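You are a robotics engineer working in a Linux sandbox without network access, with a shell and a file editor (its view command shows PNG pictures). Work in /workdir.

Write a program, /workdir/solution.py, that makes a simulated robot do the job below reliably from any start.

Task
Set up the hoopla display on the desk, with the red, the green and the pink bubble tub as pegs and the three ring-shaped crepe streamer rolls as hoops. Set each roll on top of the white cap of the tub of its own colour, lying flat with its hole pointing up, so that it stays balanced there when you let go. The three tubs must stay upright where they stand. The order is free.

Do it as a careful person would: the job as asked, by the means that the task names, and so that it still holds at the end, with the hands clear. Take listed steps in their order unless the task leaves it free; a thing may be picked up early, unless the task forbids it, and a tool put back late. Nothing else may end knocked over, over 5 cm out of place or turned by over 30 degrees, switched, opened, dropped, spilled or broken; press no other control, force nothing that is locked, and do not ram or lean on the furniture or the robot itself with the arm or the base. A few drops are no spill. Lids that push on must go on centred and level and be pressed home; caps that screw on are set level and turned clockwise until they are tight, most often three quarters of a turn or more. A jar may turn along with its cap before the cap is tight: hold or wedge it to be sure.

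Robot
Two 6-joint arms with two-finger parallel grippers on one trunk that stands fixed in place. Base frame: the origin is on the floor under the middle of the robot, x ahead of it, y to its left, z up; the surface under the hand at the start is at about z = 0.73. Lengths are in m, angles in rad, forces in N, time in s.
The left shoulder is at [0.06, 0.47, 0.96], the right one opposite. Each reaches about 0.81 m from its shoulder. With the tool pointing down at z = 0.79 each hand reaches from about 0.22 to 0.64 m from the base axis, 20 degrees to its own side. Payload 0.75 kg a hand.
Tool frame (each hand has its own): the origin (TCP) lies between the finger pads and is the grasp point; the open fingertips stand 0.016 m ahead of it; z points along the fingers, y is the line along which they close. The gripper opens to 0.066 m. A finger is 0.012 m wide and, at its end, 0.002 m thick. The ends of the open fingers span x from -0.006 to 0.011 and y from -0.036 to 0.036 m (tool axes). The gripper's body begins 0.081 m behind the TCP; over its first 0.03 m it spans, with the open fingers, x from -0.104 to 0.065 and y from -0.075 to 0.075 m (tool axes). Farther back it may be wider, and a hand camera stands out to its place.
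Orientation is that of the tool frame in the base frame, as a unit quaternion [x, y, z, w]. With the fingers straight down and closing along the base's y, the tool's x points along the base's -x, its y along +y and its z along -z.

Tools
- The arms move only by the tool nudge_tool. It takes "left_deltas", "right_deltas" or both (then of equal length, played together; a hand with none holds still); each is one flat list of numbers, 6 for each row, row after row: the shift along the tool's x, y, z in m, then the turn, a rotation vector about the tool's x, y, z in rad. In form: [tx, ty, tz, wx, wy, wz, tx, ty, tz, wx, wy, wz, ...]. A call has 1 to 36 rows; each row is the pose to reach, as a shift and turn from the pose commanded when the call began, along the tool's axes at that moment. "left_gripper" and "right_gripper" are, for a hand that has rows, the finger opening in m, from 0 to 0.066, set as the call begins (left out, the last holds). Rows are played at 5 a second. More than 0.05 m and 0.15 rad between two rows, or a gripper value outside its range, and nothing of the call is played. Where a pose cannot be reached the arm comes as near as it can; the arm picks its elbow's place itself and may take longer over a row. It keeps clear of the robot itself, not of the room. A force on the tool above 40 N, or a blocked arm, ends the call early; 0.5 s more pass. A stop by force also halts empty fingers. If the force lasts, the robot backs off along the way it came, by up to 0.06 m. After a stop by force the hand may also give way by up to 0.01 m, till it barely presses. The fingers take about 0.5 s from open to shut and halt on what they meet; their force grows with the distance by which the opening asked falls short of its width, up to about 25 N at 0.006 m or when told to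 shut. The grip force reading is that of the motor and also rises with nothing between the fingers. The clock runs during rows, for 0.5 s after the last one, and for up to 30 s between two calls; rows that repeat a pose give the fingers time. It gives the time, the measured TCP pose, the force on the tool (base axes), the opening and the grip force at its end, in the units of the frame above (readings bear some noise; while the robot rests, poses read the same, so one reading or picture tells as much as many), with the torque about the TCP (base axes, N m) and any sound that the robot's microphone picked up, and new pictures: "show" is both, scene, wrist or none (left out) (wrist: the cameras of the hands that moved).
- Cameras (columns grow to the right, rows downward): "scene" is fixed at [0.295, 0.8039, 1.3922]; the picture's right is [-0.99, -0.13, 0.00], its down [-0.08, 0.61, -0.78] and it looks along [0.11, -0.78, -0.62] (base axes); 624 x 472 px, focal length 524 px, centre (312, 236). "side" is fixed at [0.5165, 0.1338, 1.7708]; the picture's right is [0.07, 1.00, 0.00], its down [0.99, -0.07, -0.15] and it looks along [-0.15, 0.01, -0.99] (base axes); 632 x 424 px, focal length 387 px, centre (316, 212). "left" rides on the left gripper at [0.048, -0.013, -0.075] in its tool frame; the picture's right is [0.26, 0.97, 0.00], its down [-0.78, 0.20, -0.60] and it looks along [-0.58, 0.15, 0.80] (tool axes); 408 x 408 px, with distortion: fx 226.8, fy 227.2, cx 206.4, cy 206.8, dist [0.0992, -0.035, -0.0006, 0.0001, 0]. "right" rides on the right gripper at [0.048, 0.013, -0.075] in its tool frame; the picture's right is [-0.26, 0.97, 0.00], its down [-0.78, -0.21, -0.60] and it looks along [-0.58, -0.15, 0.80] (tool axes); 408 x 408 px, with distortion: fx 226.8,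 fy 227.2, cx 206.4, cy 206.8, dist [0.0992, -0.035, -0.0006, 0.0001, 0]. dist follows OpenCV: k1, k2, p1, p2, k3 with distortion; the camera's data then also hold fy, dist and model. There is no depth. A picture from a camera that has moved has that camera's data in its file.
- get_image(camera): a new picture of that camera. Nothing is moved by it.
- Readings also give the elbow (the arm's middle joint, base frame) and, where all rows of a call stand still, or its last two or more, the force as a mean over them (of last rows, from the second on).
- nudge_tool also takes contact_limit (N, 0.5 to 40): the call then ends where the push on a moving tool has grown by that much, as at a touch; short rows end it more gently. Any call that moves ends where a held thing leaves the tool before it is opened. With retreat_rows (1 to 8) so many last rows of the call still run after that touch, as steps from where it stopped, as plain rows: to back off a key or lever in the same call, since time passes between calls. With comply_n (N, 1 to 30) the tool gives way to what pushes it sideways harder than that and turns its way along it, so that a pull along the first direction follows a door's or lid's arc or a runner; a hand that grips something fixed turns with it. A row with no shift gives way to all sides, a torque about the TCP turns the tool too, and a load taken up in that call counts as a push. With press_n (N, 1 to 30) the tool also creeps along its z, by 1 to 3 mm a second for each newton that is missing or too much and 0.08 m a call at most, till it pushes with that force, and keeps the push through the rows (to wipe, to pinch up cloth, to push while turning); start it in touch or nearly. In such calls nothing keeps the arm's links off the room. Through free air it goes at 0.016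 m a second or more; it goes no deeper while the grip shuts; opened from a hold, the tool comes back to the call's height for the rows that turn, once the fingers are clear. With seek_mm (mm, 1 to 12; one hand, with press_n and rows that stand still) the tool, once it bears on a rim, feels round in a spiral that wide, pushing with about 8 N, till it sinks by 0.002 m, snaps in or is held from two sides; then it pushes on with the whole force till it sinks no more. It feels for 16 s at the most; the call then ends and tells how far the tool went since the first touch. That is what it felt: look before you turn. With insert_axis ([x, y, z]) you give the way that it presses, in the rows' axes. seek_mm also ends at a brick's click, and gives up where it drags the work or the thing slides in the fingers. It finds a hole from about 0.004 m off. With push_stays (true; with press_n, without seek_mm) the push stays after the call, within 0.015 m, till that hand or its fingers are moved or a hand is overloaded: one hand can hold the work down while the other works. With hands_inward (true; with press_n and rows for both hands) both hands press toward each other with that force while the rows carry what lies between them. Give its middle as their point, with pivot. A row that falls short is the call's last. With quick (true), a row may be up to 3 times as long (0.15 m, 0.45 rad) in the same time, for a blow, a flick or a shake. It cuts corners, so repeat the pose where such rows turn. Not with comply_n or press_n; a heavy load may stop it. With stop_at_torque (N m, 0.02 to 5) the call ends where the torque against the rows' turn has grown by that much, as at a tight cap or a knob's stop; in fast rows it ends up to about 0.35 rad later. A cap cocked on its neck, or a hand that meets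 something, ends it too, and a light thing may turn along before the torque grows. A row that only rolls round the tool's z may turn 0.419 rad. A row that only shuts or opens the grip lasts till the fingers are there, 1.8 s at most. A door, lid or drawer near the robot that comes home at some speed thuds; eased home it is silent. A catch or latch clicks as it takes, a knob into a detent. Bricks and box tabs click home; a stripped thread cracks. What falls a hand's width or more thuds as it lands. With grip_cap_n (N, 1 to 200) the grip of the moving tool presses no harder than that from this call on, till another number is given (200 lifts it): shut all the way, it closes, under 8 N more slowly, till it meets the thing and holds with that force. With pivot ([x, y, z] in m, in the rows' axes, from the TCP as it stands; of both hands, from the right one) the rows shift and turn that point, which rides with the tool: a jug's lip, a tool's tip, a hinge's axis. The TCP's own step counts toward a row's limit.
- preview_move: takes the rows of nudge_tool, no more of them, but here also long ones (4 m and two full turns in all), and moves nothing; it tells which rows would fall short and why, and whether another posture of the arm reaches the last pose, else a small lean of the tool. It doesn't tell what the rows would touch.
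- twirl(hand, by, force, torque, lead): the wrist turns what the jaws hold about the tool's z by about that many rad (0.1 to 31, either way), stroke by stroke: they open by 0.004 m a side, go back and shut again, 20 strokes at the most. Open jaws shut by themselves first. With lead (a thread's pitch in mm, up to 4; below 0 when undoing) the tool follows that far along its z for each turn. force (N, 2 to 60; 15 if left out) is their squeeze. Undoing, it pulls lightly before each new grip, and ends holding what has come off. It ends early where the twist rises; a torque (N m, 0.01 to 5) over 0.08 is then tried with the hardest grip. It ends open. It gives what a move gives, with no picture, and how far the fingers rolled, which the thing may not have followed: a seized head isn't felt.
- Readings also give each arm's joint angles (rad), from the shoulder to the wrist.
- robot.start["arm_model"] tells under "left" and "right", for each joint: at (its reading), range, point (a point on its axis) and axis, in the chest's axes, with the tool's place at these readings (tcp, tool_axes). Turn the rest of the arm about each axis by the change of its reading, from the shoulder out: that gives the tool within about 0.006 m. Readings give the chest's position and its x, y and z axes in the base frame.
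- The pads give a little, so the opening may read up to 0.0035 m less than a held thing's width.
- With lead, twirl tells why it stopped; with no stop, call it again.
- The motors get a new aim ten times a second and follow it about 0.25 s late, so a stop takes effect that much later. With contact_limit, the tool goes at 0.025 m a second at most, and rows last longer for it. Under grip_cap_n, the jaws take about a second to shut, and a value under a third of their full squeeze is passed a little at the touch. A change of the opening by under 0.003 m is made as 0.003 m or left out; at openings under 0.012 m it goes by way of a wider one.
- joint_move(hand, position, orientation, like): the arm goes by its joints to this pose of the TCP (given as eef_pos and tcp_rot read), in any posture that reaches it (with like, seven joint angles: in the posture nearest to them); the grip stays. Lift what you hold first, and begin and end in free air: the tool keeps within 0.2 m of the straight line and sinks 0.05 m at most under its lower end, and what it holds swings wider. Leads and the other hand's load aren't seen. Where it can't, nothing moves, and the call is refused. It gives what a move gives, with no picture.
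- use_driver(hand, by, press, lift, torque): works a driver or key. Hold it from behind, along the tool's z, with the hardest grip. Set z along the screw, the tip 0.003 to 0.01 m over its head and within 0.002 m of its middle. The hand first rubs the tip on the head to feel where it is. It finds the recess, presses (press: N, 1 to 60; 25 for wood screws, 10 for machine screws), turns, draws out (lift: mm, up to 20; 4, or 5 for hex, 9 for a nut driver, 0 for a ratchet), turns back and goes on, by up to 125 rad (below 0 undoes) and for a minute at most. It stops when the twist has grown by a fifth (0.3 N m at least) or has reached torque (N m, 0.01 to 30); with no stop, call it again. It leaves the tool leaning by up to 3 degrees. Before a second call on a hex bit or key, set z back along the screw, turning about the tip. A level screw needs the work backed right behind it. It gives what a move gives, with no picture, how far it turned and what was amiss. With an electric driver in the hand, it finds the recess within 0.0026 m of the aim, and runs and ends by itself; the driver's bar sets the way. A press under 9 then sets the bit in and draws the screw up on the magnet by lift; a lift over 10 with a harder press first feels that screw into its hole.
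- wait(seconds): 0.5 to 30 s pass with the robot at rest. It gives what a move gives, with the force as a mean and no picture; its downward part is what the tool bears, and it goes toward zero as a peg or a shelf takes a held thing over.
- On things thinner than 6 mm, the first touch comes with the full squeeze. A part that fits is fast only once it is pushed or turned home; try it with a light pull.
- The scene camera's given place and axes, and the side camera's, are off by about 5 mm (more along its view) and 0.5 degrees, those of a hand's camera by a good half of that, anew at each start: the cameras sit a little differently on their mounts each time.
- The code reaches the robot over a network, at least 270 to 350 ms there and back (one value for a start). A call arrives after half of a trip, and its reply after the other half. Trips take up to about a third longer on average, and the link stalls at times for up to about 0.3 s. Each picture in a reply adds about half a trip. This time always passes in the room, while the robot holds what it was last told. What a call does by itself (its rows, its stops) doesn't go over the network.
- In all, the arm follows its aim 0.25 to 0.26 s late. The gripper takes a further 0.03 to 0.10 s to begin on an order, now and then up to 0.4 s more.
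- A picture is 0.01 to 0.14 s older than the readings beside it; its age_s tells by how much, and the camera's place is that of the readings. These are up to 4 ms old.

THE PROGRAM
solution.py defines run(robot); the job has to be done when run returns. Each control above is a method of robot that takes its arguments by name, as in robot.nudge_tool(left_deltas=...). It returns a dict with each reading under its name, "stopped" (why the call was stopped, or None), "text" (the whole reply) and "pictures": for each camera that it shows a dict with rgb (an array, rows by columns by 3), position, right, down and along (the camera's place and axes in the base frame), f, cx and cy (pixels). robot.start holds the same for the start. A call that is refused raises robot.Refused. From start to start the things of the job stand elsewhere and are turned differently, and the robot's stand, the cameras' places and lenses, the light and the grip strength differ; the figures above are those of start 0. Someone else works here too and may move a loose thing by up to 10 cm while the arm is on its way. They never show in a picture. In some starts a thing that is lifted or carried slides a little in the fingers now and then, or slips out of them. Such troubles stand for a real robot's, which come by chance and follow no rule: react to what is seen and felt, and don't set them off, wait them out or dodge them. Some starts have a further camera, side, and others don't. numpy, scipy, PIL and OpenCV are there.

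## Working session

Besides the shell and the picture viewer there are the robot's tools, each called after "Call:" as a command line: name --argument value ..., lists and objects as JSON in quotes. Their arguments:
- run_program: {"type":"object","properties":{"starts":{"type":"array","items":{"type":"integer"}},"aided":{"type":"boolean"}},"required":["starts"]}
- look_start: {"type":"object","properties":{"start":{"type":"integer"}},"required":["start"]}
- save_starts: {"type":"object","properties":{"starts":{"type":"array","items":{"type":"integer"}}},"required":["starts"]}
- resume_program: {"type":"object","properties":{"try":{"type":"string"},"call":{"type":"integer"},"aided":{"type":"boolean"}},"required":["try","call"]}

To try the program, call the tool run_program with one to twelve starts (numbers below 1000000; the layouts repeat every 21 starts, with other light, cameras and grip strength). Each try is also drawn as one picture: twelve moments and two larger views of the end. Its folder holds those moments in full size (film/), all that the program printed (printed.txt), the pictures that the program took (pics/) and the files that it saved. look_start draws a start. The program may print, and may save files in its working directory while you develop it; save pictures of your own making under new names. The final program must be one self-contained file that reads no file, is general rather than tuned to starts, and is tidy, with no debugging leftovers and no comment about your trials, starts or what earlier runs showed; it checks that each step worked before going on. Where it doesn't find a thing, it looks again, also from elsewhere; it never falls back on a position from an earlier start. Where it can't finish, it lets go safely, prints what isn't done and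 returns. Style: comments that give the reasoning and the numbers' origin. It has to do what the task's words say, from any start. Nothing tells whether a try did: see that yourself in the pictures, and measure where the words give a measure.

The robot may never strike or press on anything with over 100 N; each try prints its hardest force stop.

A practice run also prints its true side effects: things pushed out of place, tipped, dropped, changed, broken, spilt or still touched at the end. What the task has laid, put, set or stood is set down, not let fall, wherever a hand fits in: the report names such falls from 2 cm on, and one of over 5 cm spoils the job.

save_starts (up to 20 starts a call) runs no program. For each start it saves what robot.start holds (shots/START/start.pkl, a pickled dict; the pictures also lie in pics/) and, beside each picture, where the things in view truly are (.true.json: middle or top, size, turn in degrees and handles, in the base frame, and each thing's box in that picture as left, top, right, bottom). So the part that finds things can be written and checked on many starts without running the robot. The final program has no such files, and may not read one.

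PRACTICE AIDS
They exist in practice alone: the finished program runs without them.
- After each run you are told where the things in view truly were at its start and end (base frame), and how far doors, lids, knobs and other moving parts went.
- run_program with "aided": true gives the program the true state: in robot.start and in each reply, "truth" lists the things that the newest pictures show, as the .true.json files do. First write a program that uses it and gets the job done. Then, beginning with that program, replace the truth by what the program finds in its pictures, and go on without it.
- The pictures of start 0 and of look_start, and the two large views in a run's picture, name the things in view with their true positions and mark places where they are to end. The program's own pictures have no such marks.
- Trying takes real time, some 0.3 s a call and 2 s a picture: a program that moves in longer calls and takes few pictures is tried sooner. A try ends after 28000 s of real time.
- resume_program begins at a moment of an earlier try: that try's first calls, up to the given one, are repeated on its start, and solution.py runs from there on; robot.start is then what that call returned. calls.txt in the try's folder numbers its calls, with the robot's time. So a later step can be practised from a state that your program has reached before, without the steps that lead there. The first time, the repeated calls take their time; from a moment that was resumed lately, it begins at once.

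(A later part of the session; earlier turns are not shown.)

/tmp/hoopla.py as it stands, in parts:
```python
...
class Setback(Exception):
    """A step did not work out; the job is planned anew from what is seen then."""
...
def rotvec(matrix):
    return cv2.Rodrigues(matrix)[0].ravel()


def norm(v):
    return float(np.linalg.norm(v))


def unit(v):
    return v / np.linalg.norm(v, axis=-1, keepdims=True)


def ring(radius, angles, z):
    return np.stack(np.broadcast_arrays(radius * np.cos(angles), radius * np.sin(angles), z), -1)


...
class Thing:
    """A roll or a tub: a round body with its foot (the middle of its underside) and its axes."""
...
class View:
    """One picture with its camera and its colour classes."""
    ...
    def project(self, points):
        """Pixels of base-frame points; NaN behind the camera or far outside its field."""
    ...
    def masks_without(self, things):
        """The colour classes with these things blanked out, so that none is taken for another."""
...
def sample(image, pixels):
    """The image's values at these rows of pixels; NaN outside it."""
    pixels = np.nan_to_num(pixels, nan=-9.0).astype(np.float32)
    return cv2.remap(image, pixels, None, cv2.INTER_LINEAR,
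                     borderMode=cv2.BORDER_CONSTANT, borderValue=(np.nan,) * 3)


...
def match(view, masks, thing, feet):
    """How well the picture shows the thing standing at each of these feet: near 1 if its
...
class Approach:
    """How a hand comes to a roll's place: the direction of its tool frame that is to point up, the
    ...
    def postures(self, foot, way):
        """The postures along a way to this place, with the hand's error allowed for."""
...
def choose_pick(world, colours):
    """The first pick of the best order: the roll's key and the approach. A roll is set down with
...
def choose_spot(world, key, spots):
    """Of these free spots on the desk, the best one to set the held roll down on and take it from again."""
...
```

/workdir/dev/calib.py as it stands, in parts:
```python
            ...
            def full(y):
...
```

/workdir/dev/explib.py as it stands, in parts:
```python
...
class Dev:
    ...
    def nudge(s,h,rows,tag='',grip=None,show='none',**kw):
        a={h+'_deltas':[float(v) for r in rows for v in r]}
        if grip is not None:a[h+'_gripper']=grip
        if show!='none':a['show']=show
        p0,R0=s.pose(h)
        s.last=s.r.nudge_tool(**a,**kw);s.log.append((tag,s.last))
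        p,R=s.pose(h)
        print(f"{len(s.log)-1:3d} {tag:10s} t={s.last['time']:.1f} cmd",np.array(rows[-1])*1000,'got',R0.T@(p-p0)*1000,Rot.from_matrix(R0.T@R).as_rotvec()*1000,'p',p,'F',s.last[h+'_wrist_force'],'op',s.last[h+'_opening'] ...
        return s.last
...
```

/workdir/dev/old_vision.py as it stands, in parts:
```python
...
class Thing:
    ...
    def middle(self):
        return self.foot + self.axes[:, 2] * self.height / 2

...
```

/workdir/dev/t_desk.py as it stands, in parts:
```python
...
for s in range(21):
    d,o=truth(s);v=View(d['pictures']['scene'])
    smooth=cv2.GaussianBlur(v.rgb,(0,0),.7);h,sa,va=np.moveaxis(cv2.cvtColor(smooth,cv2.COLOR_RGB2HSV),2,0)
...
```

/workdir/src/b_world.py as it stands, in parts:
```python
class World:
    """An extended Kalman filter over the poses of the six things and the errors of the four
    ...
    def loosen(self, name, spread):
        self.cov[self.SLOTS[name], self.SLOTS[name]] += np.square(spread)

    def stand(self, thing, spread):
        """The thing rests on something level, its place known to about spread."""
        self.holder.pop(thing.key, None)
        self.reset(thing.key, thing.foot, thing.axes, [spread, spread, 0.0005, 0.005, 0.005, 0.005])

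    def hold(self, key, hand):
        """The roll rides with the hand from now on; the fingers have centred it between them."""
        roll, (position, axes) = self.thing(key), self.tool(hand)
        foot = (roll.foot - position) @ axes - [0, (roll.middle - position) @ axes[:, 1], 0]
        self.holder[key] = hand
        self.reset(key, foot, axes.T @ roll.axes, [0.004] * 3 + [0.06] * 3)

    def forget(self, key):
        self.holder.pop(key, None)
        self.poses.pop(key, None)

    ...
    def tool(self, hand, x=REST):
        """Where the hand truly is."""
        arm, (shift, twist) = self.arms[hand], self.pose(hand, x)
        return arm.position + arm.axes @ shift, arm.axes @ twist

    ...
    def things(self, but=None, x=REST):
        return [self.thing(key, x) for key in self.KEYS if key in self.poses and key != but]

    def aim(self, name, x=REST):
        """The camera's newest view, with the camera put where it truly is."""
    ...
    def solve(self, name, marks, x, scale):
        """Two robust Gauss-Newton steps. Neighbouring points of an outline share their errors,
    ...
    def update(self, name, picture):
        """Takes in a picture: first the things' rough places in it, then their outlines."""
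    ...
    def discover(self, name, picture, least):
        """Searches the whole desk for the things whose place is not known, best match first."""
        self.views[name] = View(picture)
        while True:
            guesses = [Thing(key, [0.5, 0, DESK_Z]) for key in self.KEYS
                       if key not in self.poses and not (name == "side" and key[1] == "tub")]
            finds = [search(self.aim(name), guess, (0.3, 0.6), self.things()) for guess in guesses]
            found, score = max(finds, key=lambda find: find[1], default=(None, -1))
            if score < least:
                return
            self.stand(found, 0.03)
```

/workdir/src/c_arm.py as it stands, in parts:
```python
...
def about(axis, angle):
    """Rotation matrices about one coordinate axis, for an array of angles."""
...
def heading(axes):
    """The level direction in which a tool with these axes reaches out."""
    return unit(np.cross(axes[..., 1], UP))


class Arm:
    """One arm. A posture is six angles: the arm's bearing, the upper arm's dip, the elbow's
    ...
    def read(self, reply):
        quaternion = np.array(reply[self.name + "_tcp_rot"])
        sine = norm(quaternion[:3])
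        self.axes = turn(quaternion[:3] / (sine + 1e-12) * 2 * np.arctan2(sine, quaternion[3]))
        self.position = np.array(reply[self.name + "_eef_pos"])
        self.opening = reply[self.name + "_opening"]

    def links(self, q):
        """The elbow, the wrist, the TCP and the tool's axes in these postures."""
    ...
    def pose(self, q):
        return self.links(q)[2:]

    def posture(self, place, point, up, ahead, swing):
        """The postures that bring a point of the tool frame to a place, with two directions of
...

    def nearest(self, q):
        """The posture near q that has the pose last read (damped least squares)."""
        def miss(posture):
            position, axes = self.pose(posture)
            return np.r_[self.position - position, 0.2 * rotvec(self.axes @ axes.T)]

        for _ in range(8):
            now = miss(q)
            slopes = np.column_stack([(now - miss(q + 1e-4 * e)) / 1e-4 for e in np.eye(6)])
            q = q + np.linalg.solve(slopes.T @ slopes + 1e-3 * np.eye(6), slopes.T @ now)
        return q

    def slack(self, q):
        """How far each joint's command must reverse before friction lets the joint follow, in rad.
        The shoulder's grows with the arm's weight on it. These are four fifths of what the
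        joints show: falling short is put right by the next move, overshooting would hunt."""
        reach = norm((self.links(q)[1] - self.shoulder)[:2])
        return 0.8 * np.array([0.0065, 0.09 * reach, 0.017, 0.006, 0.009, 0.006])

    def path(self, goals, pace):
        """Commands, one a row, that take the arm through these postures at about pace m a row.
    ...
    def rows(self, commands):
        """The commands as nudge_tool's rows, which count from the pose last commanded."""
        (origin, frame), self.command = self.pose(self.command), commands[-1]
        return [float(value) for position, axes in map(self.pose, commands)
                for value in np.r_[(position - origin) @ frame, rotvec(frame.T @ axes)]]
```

View /workdir/m.png

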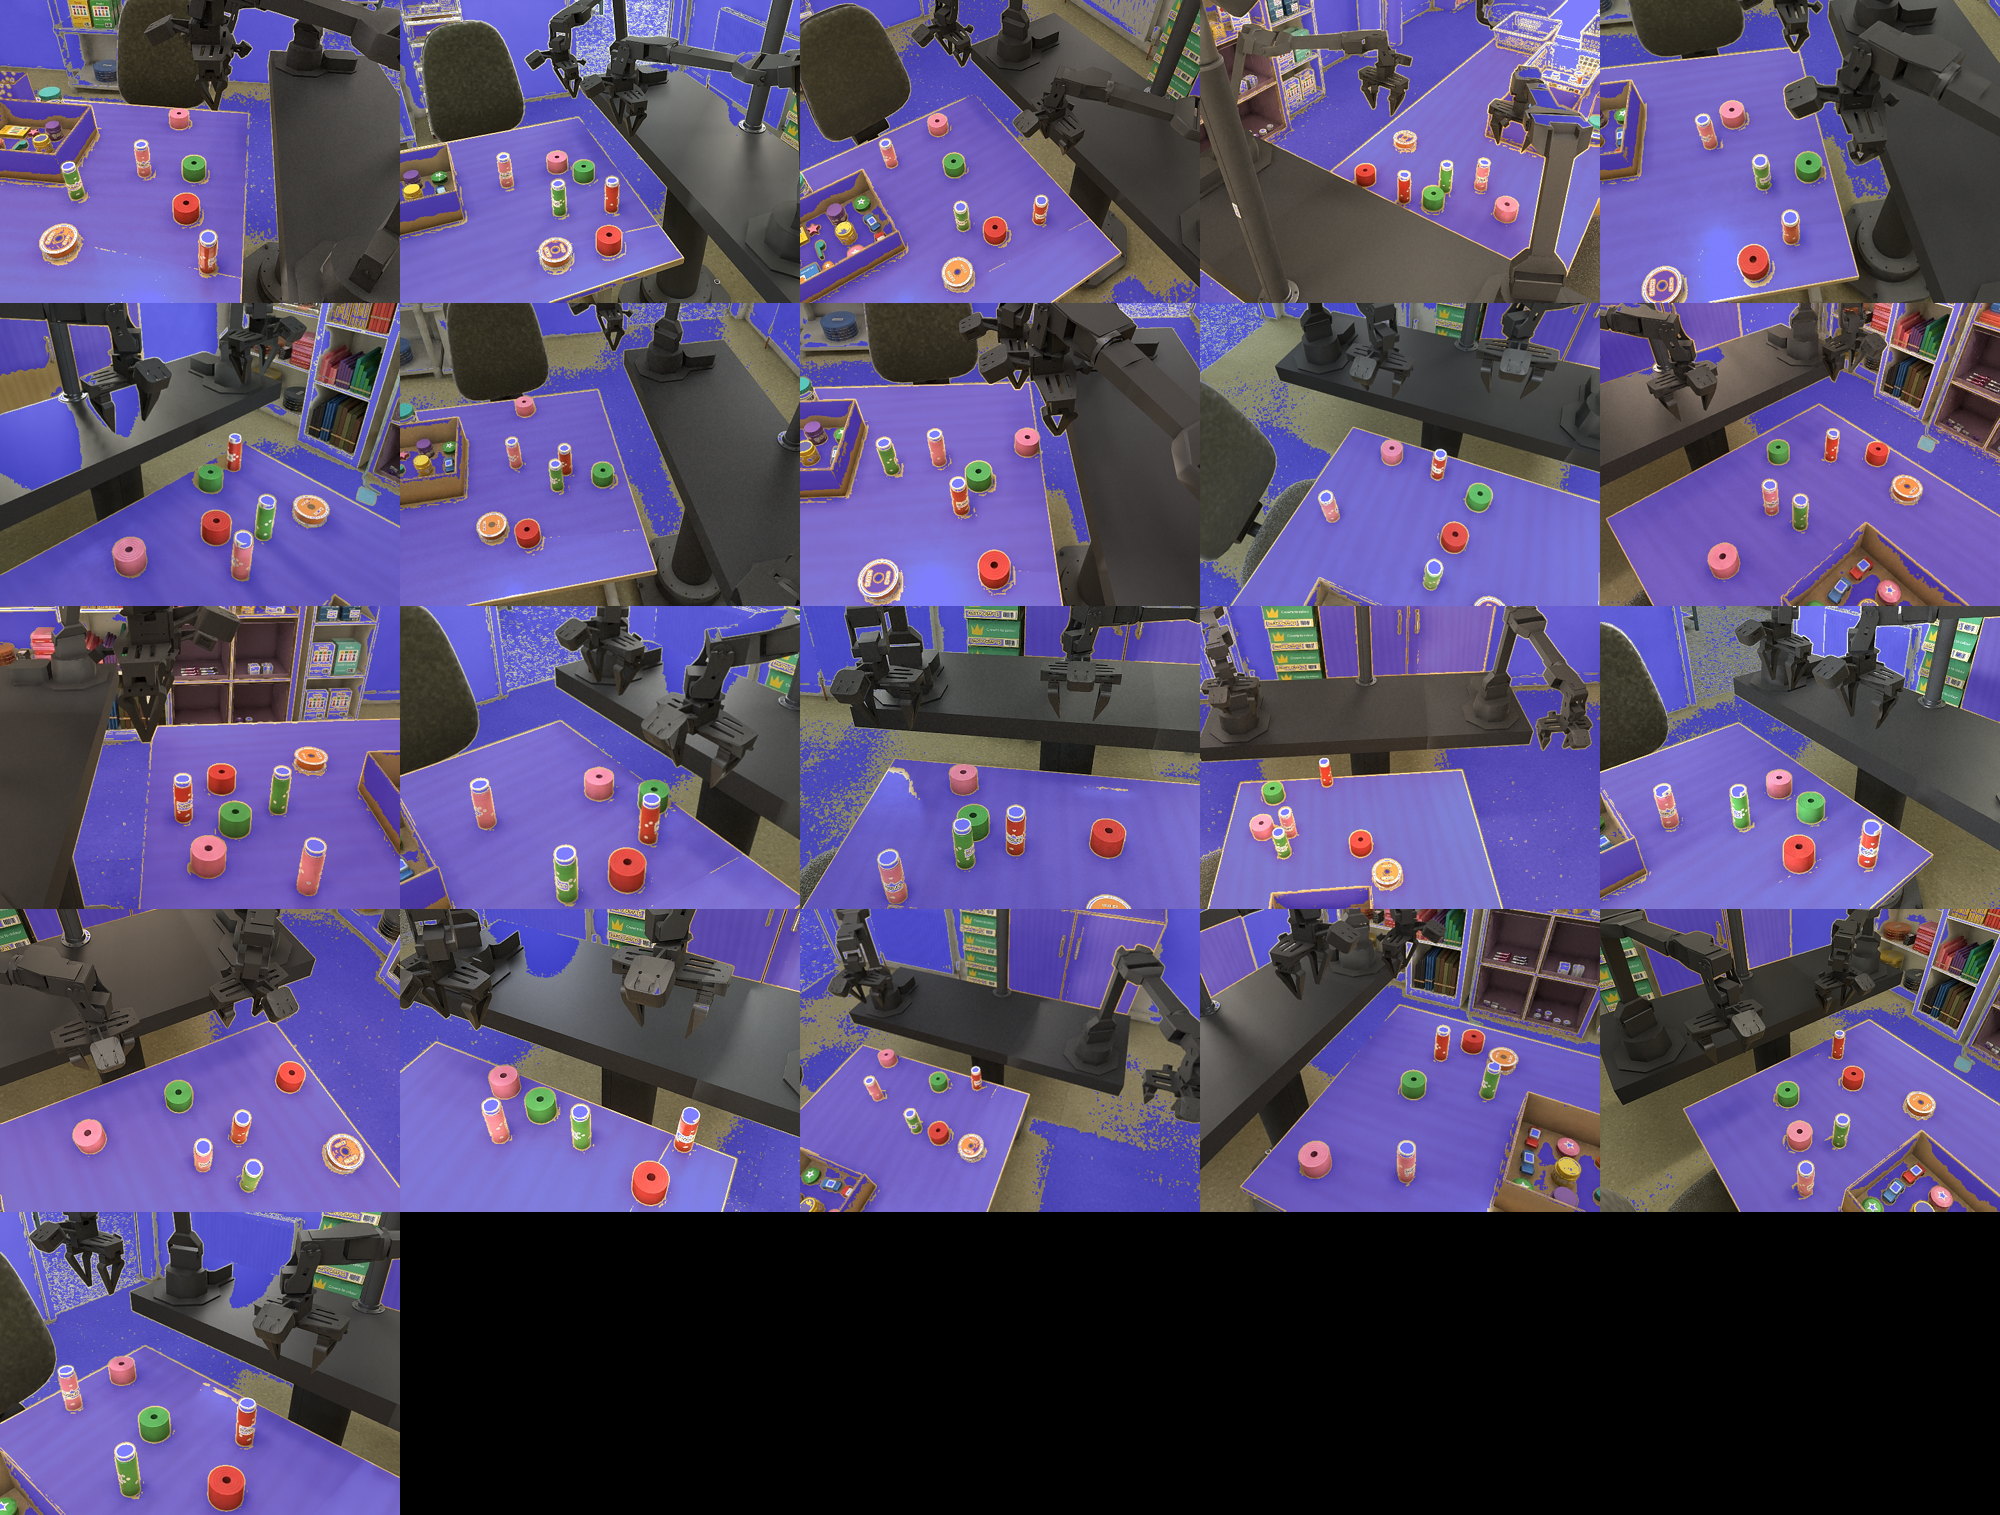

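```bash
cd /workdir; python - <<'EOF'
s=open('src/b_world.py').read()
s=s.rstrip('\n')+'''

    def drop_absent(self, name):
        """Forgets the things whose places the camera's newest picture shows bare."""
        view = self.aim(name)
        for thing in self.things():
            if thing.key not in self.holder and self.seen.get(thing.key, 0) < 20:
                masks = view.masks_without(self.things(but=thing.key))
                if match(view, masks, thing, thing.foot[None])[0] < -0.3:
                    self.forget(thing.key)

    def free_spots(self, key):
        """Places where the scene picture shows a hand's width of bare desk. The desk is the
        smooth, bright stretch of the picture that surrounds the things."""
        view, angles = self.aim("scene"), np.linspace(0, 2 * np.pi, 60)
        smooth = cv2.GaussianBlur(view.rgb, (0, 0), 0.7)
        slope = np.hypot(cv2.Sobel(smooth, -1, 1, 0), cv2.Sobel(smooth, -1, 0, 1)).max(2) / 8
        patches = cv2.connectedComponents(np.uint8((slope < 0.03) & (smooth.max(2) > 0.5)), connectivity=4)[1]
        others = self.things(but=key)
        around = view.project(np.array([ring(0.05, angles, DESK_Z) + t.foot * [1, 1, 0] for t in others]))
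        votes = np.bincount(np.nan_to_num(sample(np.float32(patches), around)).astype(int).ravel(), minlength=2)
        desk = np.float32(patches == 1 + votes[1:].argmax())
        spots = np.array([[x, y, DESK_Z] for x in np.arange(0.32, 0.61, 0.04) for y in np.arange(-0.32, 0.33, 0.04)])
        discs = spots[:, None] + ring(np.linspace(0, 0.07, 8)[:, None], angles, 0).reshape(-1, 3)
        bare = np.nan_to_num(sample(desk, view.project(discs))).mean(1) > 0.98
        return [spot for spot in spots[bare] if all(norm((t.foot - spot)[:2]) > 0.09 for t in others)]


'''
open('src/b_world.py','w').write(s)
EOF
cat > src/e_job.py <<'EOF'
# ---------------------------------------------------------------- the job

OPEN = 0.066
GRIP_N = 15  # ample for a roll of paper, and squashes it less than the full 25 N
BRISK, SLOW = 0.025, 0.008  # m a row, in the open and among the things
TRIES = 5  # picks of one roll before it is given up


class Job:
    def __init__(self, robot):
        self.robot = robot
        self.arms = {hand: Arm(robot.start, hand) for hand in HANDS}
        self.world = World(self.arms)
        self.fixed = [name for name in ("scene", "side") if name in robot.start["pictures"]]
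        self.parked = {}  # the bearing of each arm that is out of the way
        self.spots = []  # free places on the desk
        self.picks = dict.fromkeys(COLOURS, 0)

    # ---- single calls

    def play(self, hand, commands, show=None, **options):
        """Plays commands, then takes in the readings and the pictures."""
        arm, world = self.arms[hand], self.world
        self.parked.pop(hand, None)
        position, axes = arm.position, arm.axes
        for first in range(0, len(commands), 36):
            if show and first + 36 >= len(commands):
                options["show"] = show
            options[hand + "_deltas"] = arm.rows(commands[first:first + 36])
            reply = self.robot.nudge_tool(**options)
            arm.read(reply)
            if reply["stopped"]:
                arm.command, arm.rising = arm.nearest(arm.command, far=True), np.full(6, 0.5)
                break
        # The hand's error drifts with the posture.
        travel = norm(arm.position - position) + 0.2 * norm(rotvec(axes.T @ arm.axes))
        world.loosen(hand, [0.0008 + 0.012 * travel] * 3 + [0.004 + 0.06 * travel] * 3)
        for key in [key for key in world.holder if world.holder[key] == hand]:
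            if not 0.045 < arm.opening < OPEN - 0.002:
                world.forget(key)
                raise Setback(f"the {key[0]} roll has left the fingers")
        if reply["stopped"]:
            raise Setback(reply["stopped"])
        for name in ("scene", hand):
            if name in reply["pictures"]:
                world.update(name, reply["pictures"][name])

    def move(self, hand, goals, pace, show=None):
        self.play(hand, self.arms[hand].path(goals, pace), show)

    def grip(self, hand, opening):
        arm = self.arms[hand]
        self.play(hand, [arm.command] * 6, **{hand + "_gripper": opening, "grip_cap_n": GRIP_N})

    def withdraw(self, hand, way, show=None):
        """Moves the hand back and up from where it is, keeping its attitude."""
        arm = self.arms[hand]
        back = -heading(self.world.tool(hand)[1])
        goals = [arm.shifted(back * distance + UP * rise) for distance, rise in way]
        self.move(hand, goals, 1.5 * SLOW, show)

    def rise(self, hand):
        """Gets a hand that is among the things up to where it can travel. Empty fingers first
        slide back off whatever is between them."""
        height = CRUISE_Z - self.world.tool(hand)[0][2]
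        if height > 0.02:
            holding = hand in self.world.holder.values()
            self.withdraw(hand, [(0, height)] if holding else [(0.025, 0.012), (0.04, max(height, 0.03))])

    def hang(self, hand, bearing, reach, height):
        """The posture with the hand high up and nearly upright; bearing counts toward the middle."""
        arm = self.arms[hand]
        bearing = -np.sign(arm.shoulder[1]) * bearing
        place = np.r_[arm.shoulder[:2] + reach * np.array([np.cos(bearing), np.sin(bearing)]), height]
        return arm.posture(place, np.zeros(3), unit(np.array([-0.2, 0, -1])), UP, 0.0)

    def park(self, hand, elsewhere=False):
        """Folds an arm away, ahead of its shoulder or in over the robot, whichever hides less
        from the scene camera."""
        if hand in self.parked and not elsewhere:
            return
        arm, eye = self.arms[hand], self.world.aim("scene").position
        desk = np.array([[x, y, DESK_Z] for x in (0.3, 0.45, 0.6) for y in np.linspace(-0.4, 0.4, 9)])
        sights = unit(desk - eye)

        def hides(bearing):
            elbow, wrist, tcp, _ = arm.links(self.hang(hand, bearing, 0.28, 1.08))
            body = np.concatenate([np.linspace(elbow, wrist, 6), np.linspace(wrist, tcp, 4)]) - eye
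            return (np.linalg.norm(np.cross(body[:, None], sights), axis=2).min(0) < 0.07).sum()

        bearing = min((b for b in (0.0, 1.2) if b != self.parked.get(hand)), key=hides)
        self.rise(hand)
        self.move(hand, [self.hang(hand, bearing, 0.28, 1.08)], BRISK)
        self.parked[hand] = bearing

    # ---- looking round

    def missing(self):
        return [key for key in World.KEYS if key not in self.world.poses]

    def take_in(self, name, picture, least=World.SURE):
        self.world.update(name, picture)
        if name in self.fixed:
            self.world.drop_absent(name)
        if self.world.discover(name, picture, least):
            self.world.update(name, picture)
        if name == "scene" and len(self.missing()) < 4:
            self.spots = self.world.free_spots()

    def look(self, name, least=World.SURE):
        self.take_in(name, self.robot.get_image(camera=name)["pictures"][name], least)

    def survey(self):
        """Looks over the desk with the arms out of the way. What is not found is looked for with
        the arms elsewhere, then with the hands' cameras, and at last by a poorer match."""
        for elsewhere in (False, True):
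            for hand in HANDS:
                self.park(hand, elsewhere)
            for name in self.fixed:
                self.look(name)
            if not self.missing():
                return
        for hand in HANDS:
            for bearing in (0.3, 0.7, 1.0):
                if self.missing():
                    self.move(hand, [self.hang(hand, bearing, 0.36, 1.02)], BRISK)
                    self.look(hand)
            self.park(hand)
        if self.missing():
            self.look("scene", least=0.35)

    def is_done(self, colour):
        """Whether the roll is known to stand on the cap, with its middle inside the cap's rim."""
        world, key = self.world, (colour, "roll")
        if key not in world.poses or key in world.holder or (colour, "tub") not in world.poses:
            return False
        return norm(world.thing(key).foot - cap(world, colour)) < CAP_R

    # ---- handling

    def steer(self, approach, target, leg, tolerance, pace=SLOW, show="wrist"):
        """Brings the hand to a station of its way to a thing (by key) or a spot, looking after each
        move, till it is within tolerance (ahead, sideways, in height). Returns whether it is."""
        world = self.world
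        held = [key for key in world.holder if world.holder[key] == approach.hand]
        for _ in range(4):
            before = self.goal(target)
            self.move(approach.hand, approach.postures(before, [leg]), pace, show)
            for key in held + [target] * isinstance(target, tuple):
                if world.seen.get(key, 0) < (20 if key[1] == "roll" else 8) and not (key == target and leg[1] > 0.07):
                    if key == target:
                        world.forget(key)
                    raise Setback(f"the {key[0]} {key[1]} is not seen where it was")
            if norm(self.goal(target) - before) > 0.02:
                raise Setback("what the hand was making for has been moved")
            if (np.abs(approach.miss(self.goal(target), leg)) < tolerance).all():
                return True
        return False

    def goal(self, target):
        """Where a roll's foot is to be taken or put."""
        if not isinstance(target, tuple):
            return target
        return cap(self.world, target[0]) if target[1] == "tub" else self.world.thing(target).foot

    def fetch(self, colours):
        """Picks up the roll that is best taken next."""
        world = self.world
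        # The view from above tells the hand's error and the neighbours' places; the plan is checked with them.
        key, approach, cost = choose_pick(world, colours)
        hand = approach.hand
        self.picks[key[0]] += 1
        if cost >= HOPELESS:
            raise Setback(f"no hand can get at the {key[0]} roll")
        self.park(HANDS[1 - HANDS.index(hand)])
        self.rise(hand)
        self.steer(approach, key, PICK_WAY[0], 0.03, BRISK, "both")
        self.steer(approach, key, PICK_WAY[1], 0.015, 2 * SLOW)
        self.steer(approach, key, PICK_WAY[2], 0.008)
        # Fingertips that are within 4 mm of the line glance off the roll's round side and centre it.
        self.steer(approach, key, PICK_WAY[3], (0.006, 0.002, 0.006))
        if not self.steer(approach, key, PICK_WAY[4], (0.004, 0.004, 0.004)):
            raise Setback(f"the fingers did not get round the {key[0]} roll")
        world.hold(key, hand)
        self.grip(hand, 0.0)
        self.withdraw(hand, [(0, CRUISE_Z - DESK_Z - GRIP_H)], "wrist")

    def deliver(self, key):
        """Takes the held roll to its tub or, if this grip won't do for that, to a free spot."""
        world, colour = self.world, key[0]
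        self.rise(world.holder[key])
        target, swing, cost = None, 0.0, HOPELESS
        if (colour, "tub") in world.poses:
            costs = Approach.holding(world, key, SWINGS).cost(cap(world, colour), PLACE_WAY, key)
            target, swing, cost = (colour, "tub"), SWINGS[costs.argmin()], costs.min()
        if cost > RELAY and self.spots:
            spot, detour = choose_spot(world, key, self.spots)
            if detour + RELAY < cost:
                target, swing, cost = spot, 0.0, detour
        if cost >= HOPELESS:
            raise Setback(f"there is nowhere to put the {colour} roll")
        self.set_down(key, target, swing)

    def set_down(self, key, target, swing):
        """Sets the held roll on a tub (by key) or a spot, lets go and sees that it stays."""
        world, hand = self.world, self.world.holder[key]
        approach, on_tub = Approach.holding(world, key, swing), isinstance(target, tuple)
        self.park(HANDS[1 - HANDS.index(hand)])
        way = PLACE_WAY if on_tub else PICK_WAY
        self.steer(approach, target, way[0], 0.02, BRISK, "both")
        self.steer(approach, target, way[1], 0.015, 1.5 * SLOW, "both")
        for _ in range(3):
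            self.steer(approach, target, PLACE_WAY[2], (0.003, 0.002, 0.006) if on_tub else 0.008)
            self.touch_down(approach, target)
            if not on_tub or norm(approach.miss(self.goal(target), (0, 0))[:2]) < 0.006:
                break
            self.withdraw(hand, [(0, 0.02)], "wrist")
        else:
            raise Setback(f"the {key[0]} roll would not come down on the middle of the cap")
        world.stand(Thing(key, np.r_[world.thing(key).foot[:2], self.goal(target)[2]]), 0.003)
        self.grip(hand, OPEN)
        self.withdraw(hand, [(0.03, 0.012), (0.055, 0.06)], "both")
        if world.seen.get(key, 0) < 20 or on_tub and not self.is_done(key[0]):
            world.forget(key)
            raise Setback(f"the {key[0]} roll did not stay where it was put")

    def touch_down(self, approach, target):
        """Lowers the held roll till it rests. The force reading is mostly friction, but the arm is
        so soft that a few mm of command press with only a newton or two: it rests when the hand
        no longer follows."""
        arm, stalls = self.arms[approach.hand], 0
        self.move(arm.name, approach.postures(self.goal(target), [(0, -0.001)]), SLOW / 2)
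        for _ in range(8):
            height, gap = arm.position[2], approach.miss(self.goal(target), (0, 0))[2]
            self.move(arm.name, [arm.shifted(-0.003 * UP)], SLOW / 2)
            stalls = stalls + 1 if height - arm.position[2] < 0.0012 else 0
            if stalls >= (1 if gap < 0.002 else 2):
                self.play(arm.name, [arm.command], "wrist")
                return
        raise Setback("the roll found nothing to rest on")

    def work(self):
        world = self.world
        for name in self.fixed:
            self.take_in(name, self.robot.start["pictures"][name])
        for hand in HANDS:
            world.update(hand, self.robot.start["pictures"][hand])
        surveyed = False
        for _ in range(40):
            try:
                colours = [colour for colour in COLOURS if not self.is_done(colour) and self.picks[colour] < TRIES]
                ready = [c for c in colours if (c, "roll") in world.poses and (c, "tub") in world.poses]
                if not surveyed and (ready != colours or not (ready or world.holder)):
                    self.survey()
                    surveyed = True
                    continue
                if not (ready or world.holder):
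                    return
                surveyed = False
                if world.holder:
                    self.deliver(next(iter(world.holder)))
                else:
                    self.fetch(ready)
            except Setback as setback:
                print(f"Starting over: {setback}.")
                self.recover()

    def recover(self):
        for hand in HANDS:
            if hand not in self.world.holder.values() and self.arms[hand].opening < OPEN - 0.002:
                self.grip(hand, OPEN)


def run(robot):
    job = Job(robot)
    job.work()
    left = [colour for colour in COLOURS if not job.is_done(colour)]
    print(f"Not done: no roll on the tub in {', '.join(left)}." if left else "All three rolls stand on their tubs.")
EOF
python - <<'EOF'
s=open('/workdir/src/b_world.py').read()
s=s.replace('''        """Searches the whole desk for the things whose place is not known, best match first."""
        self.views[name] = View(picture)
        while True:''','''        """Searches the whole desk for the things whose place is not known, best match first.
        Returns how many it finds."""
        self.views[name] = View(picture)
        for count in itertools.count():''').replace('''            if score < least:
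                return
''','''            if score < least:
                return count
''').replace("def free_spots(self, key):","def free_spots(self):").replace("others = self.things(but=key)\n        around","others = self.things()\n        around")
open('/workdir/src/b_world.py','w').write(s)
s=open('/workdir/src/c_arm.py').read()
old=s[s.index("    def nearest(self"):s.index("    def slack(")]
new='''    def nearest(self, q, shift=np.zeros(3)):
        """The posture near q that has the pose last read, shifted. The least squares are damped,
        so a straight wrist does not twist round for the sake of a few milliradians."""
        def miss(posture):
            position, axes = self.pose(posture)
            return np.r_[self.position + shift - position, 0.2 * rotvec(self.axes @ axes.T)]

        for _ in range(8):
            now = miss(q)
            slopes = np.column_stack([(now - miss(q + 1e-4 * e)) / 1e-4 for e in np.eye(6)])
            q = q + np.linalg.solve(slopes.T @ slopes + 1e-3 * np.eye(6), slopes.T @ now)
        return q

    def shifted(self, shift):
        """The posture with the hand shifted, leaning as now, and with the arm's swing as now."""
        q = self.nearest(self.command)
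        axes = self.pose(q)[1]
        if abs(q[4]) < 0.3:  # the wrist is nearly straight: see Approach.postures
            return self.posture(self.position + shift, np.zeros(3), UP @ axes, UP, 0.0)
        return self.posture(self.position + shift, np.zeros(3), UP @ axes, about(2, q[0])[:, 0] @ axes, 0.0)

'''
open('/workdir/src/c_arm.py','w').write(s.replace(old,new))
EOF
```

```text
(no output)
```

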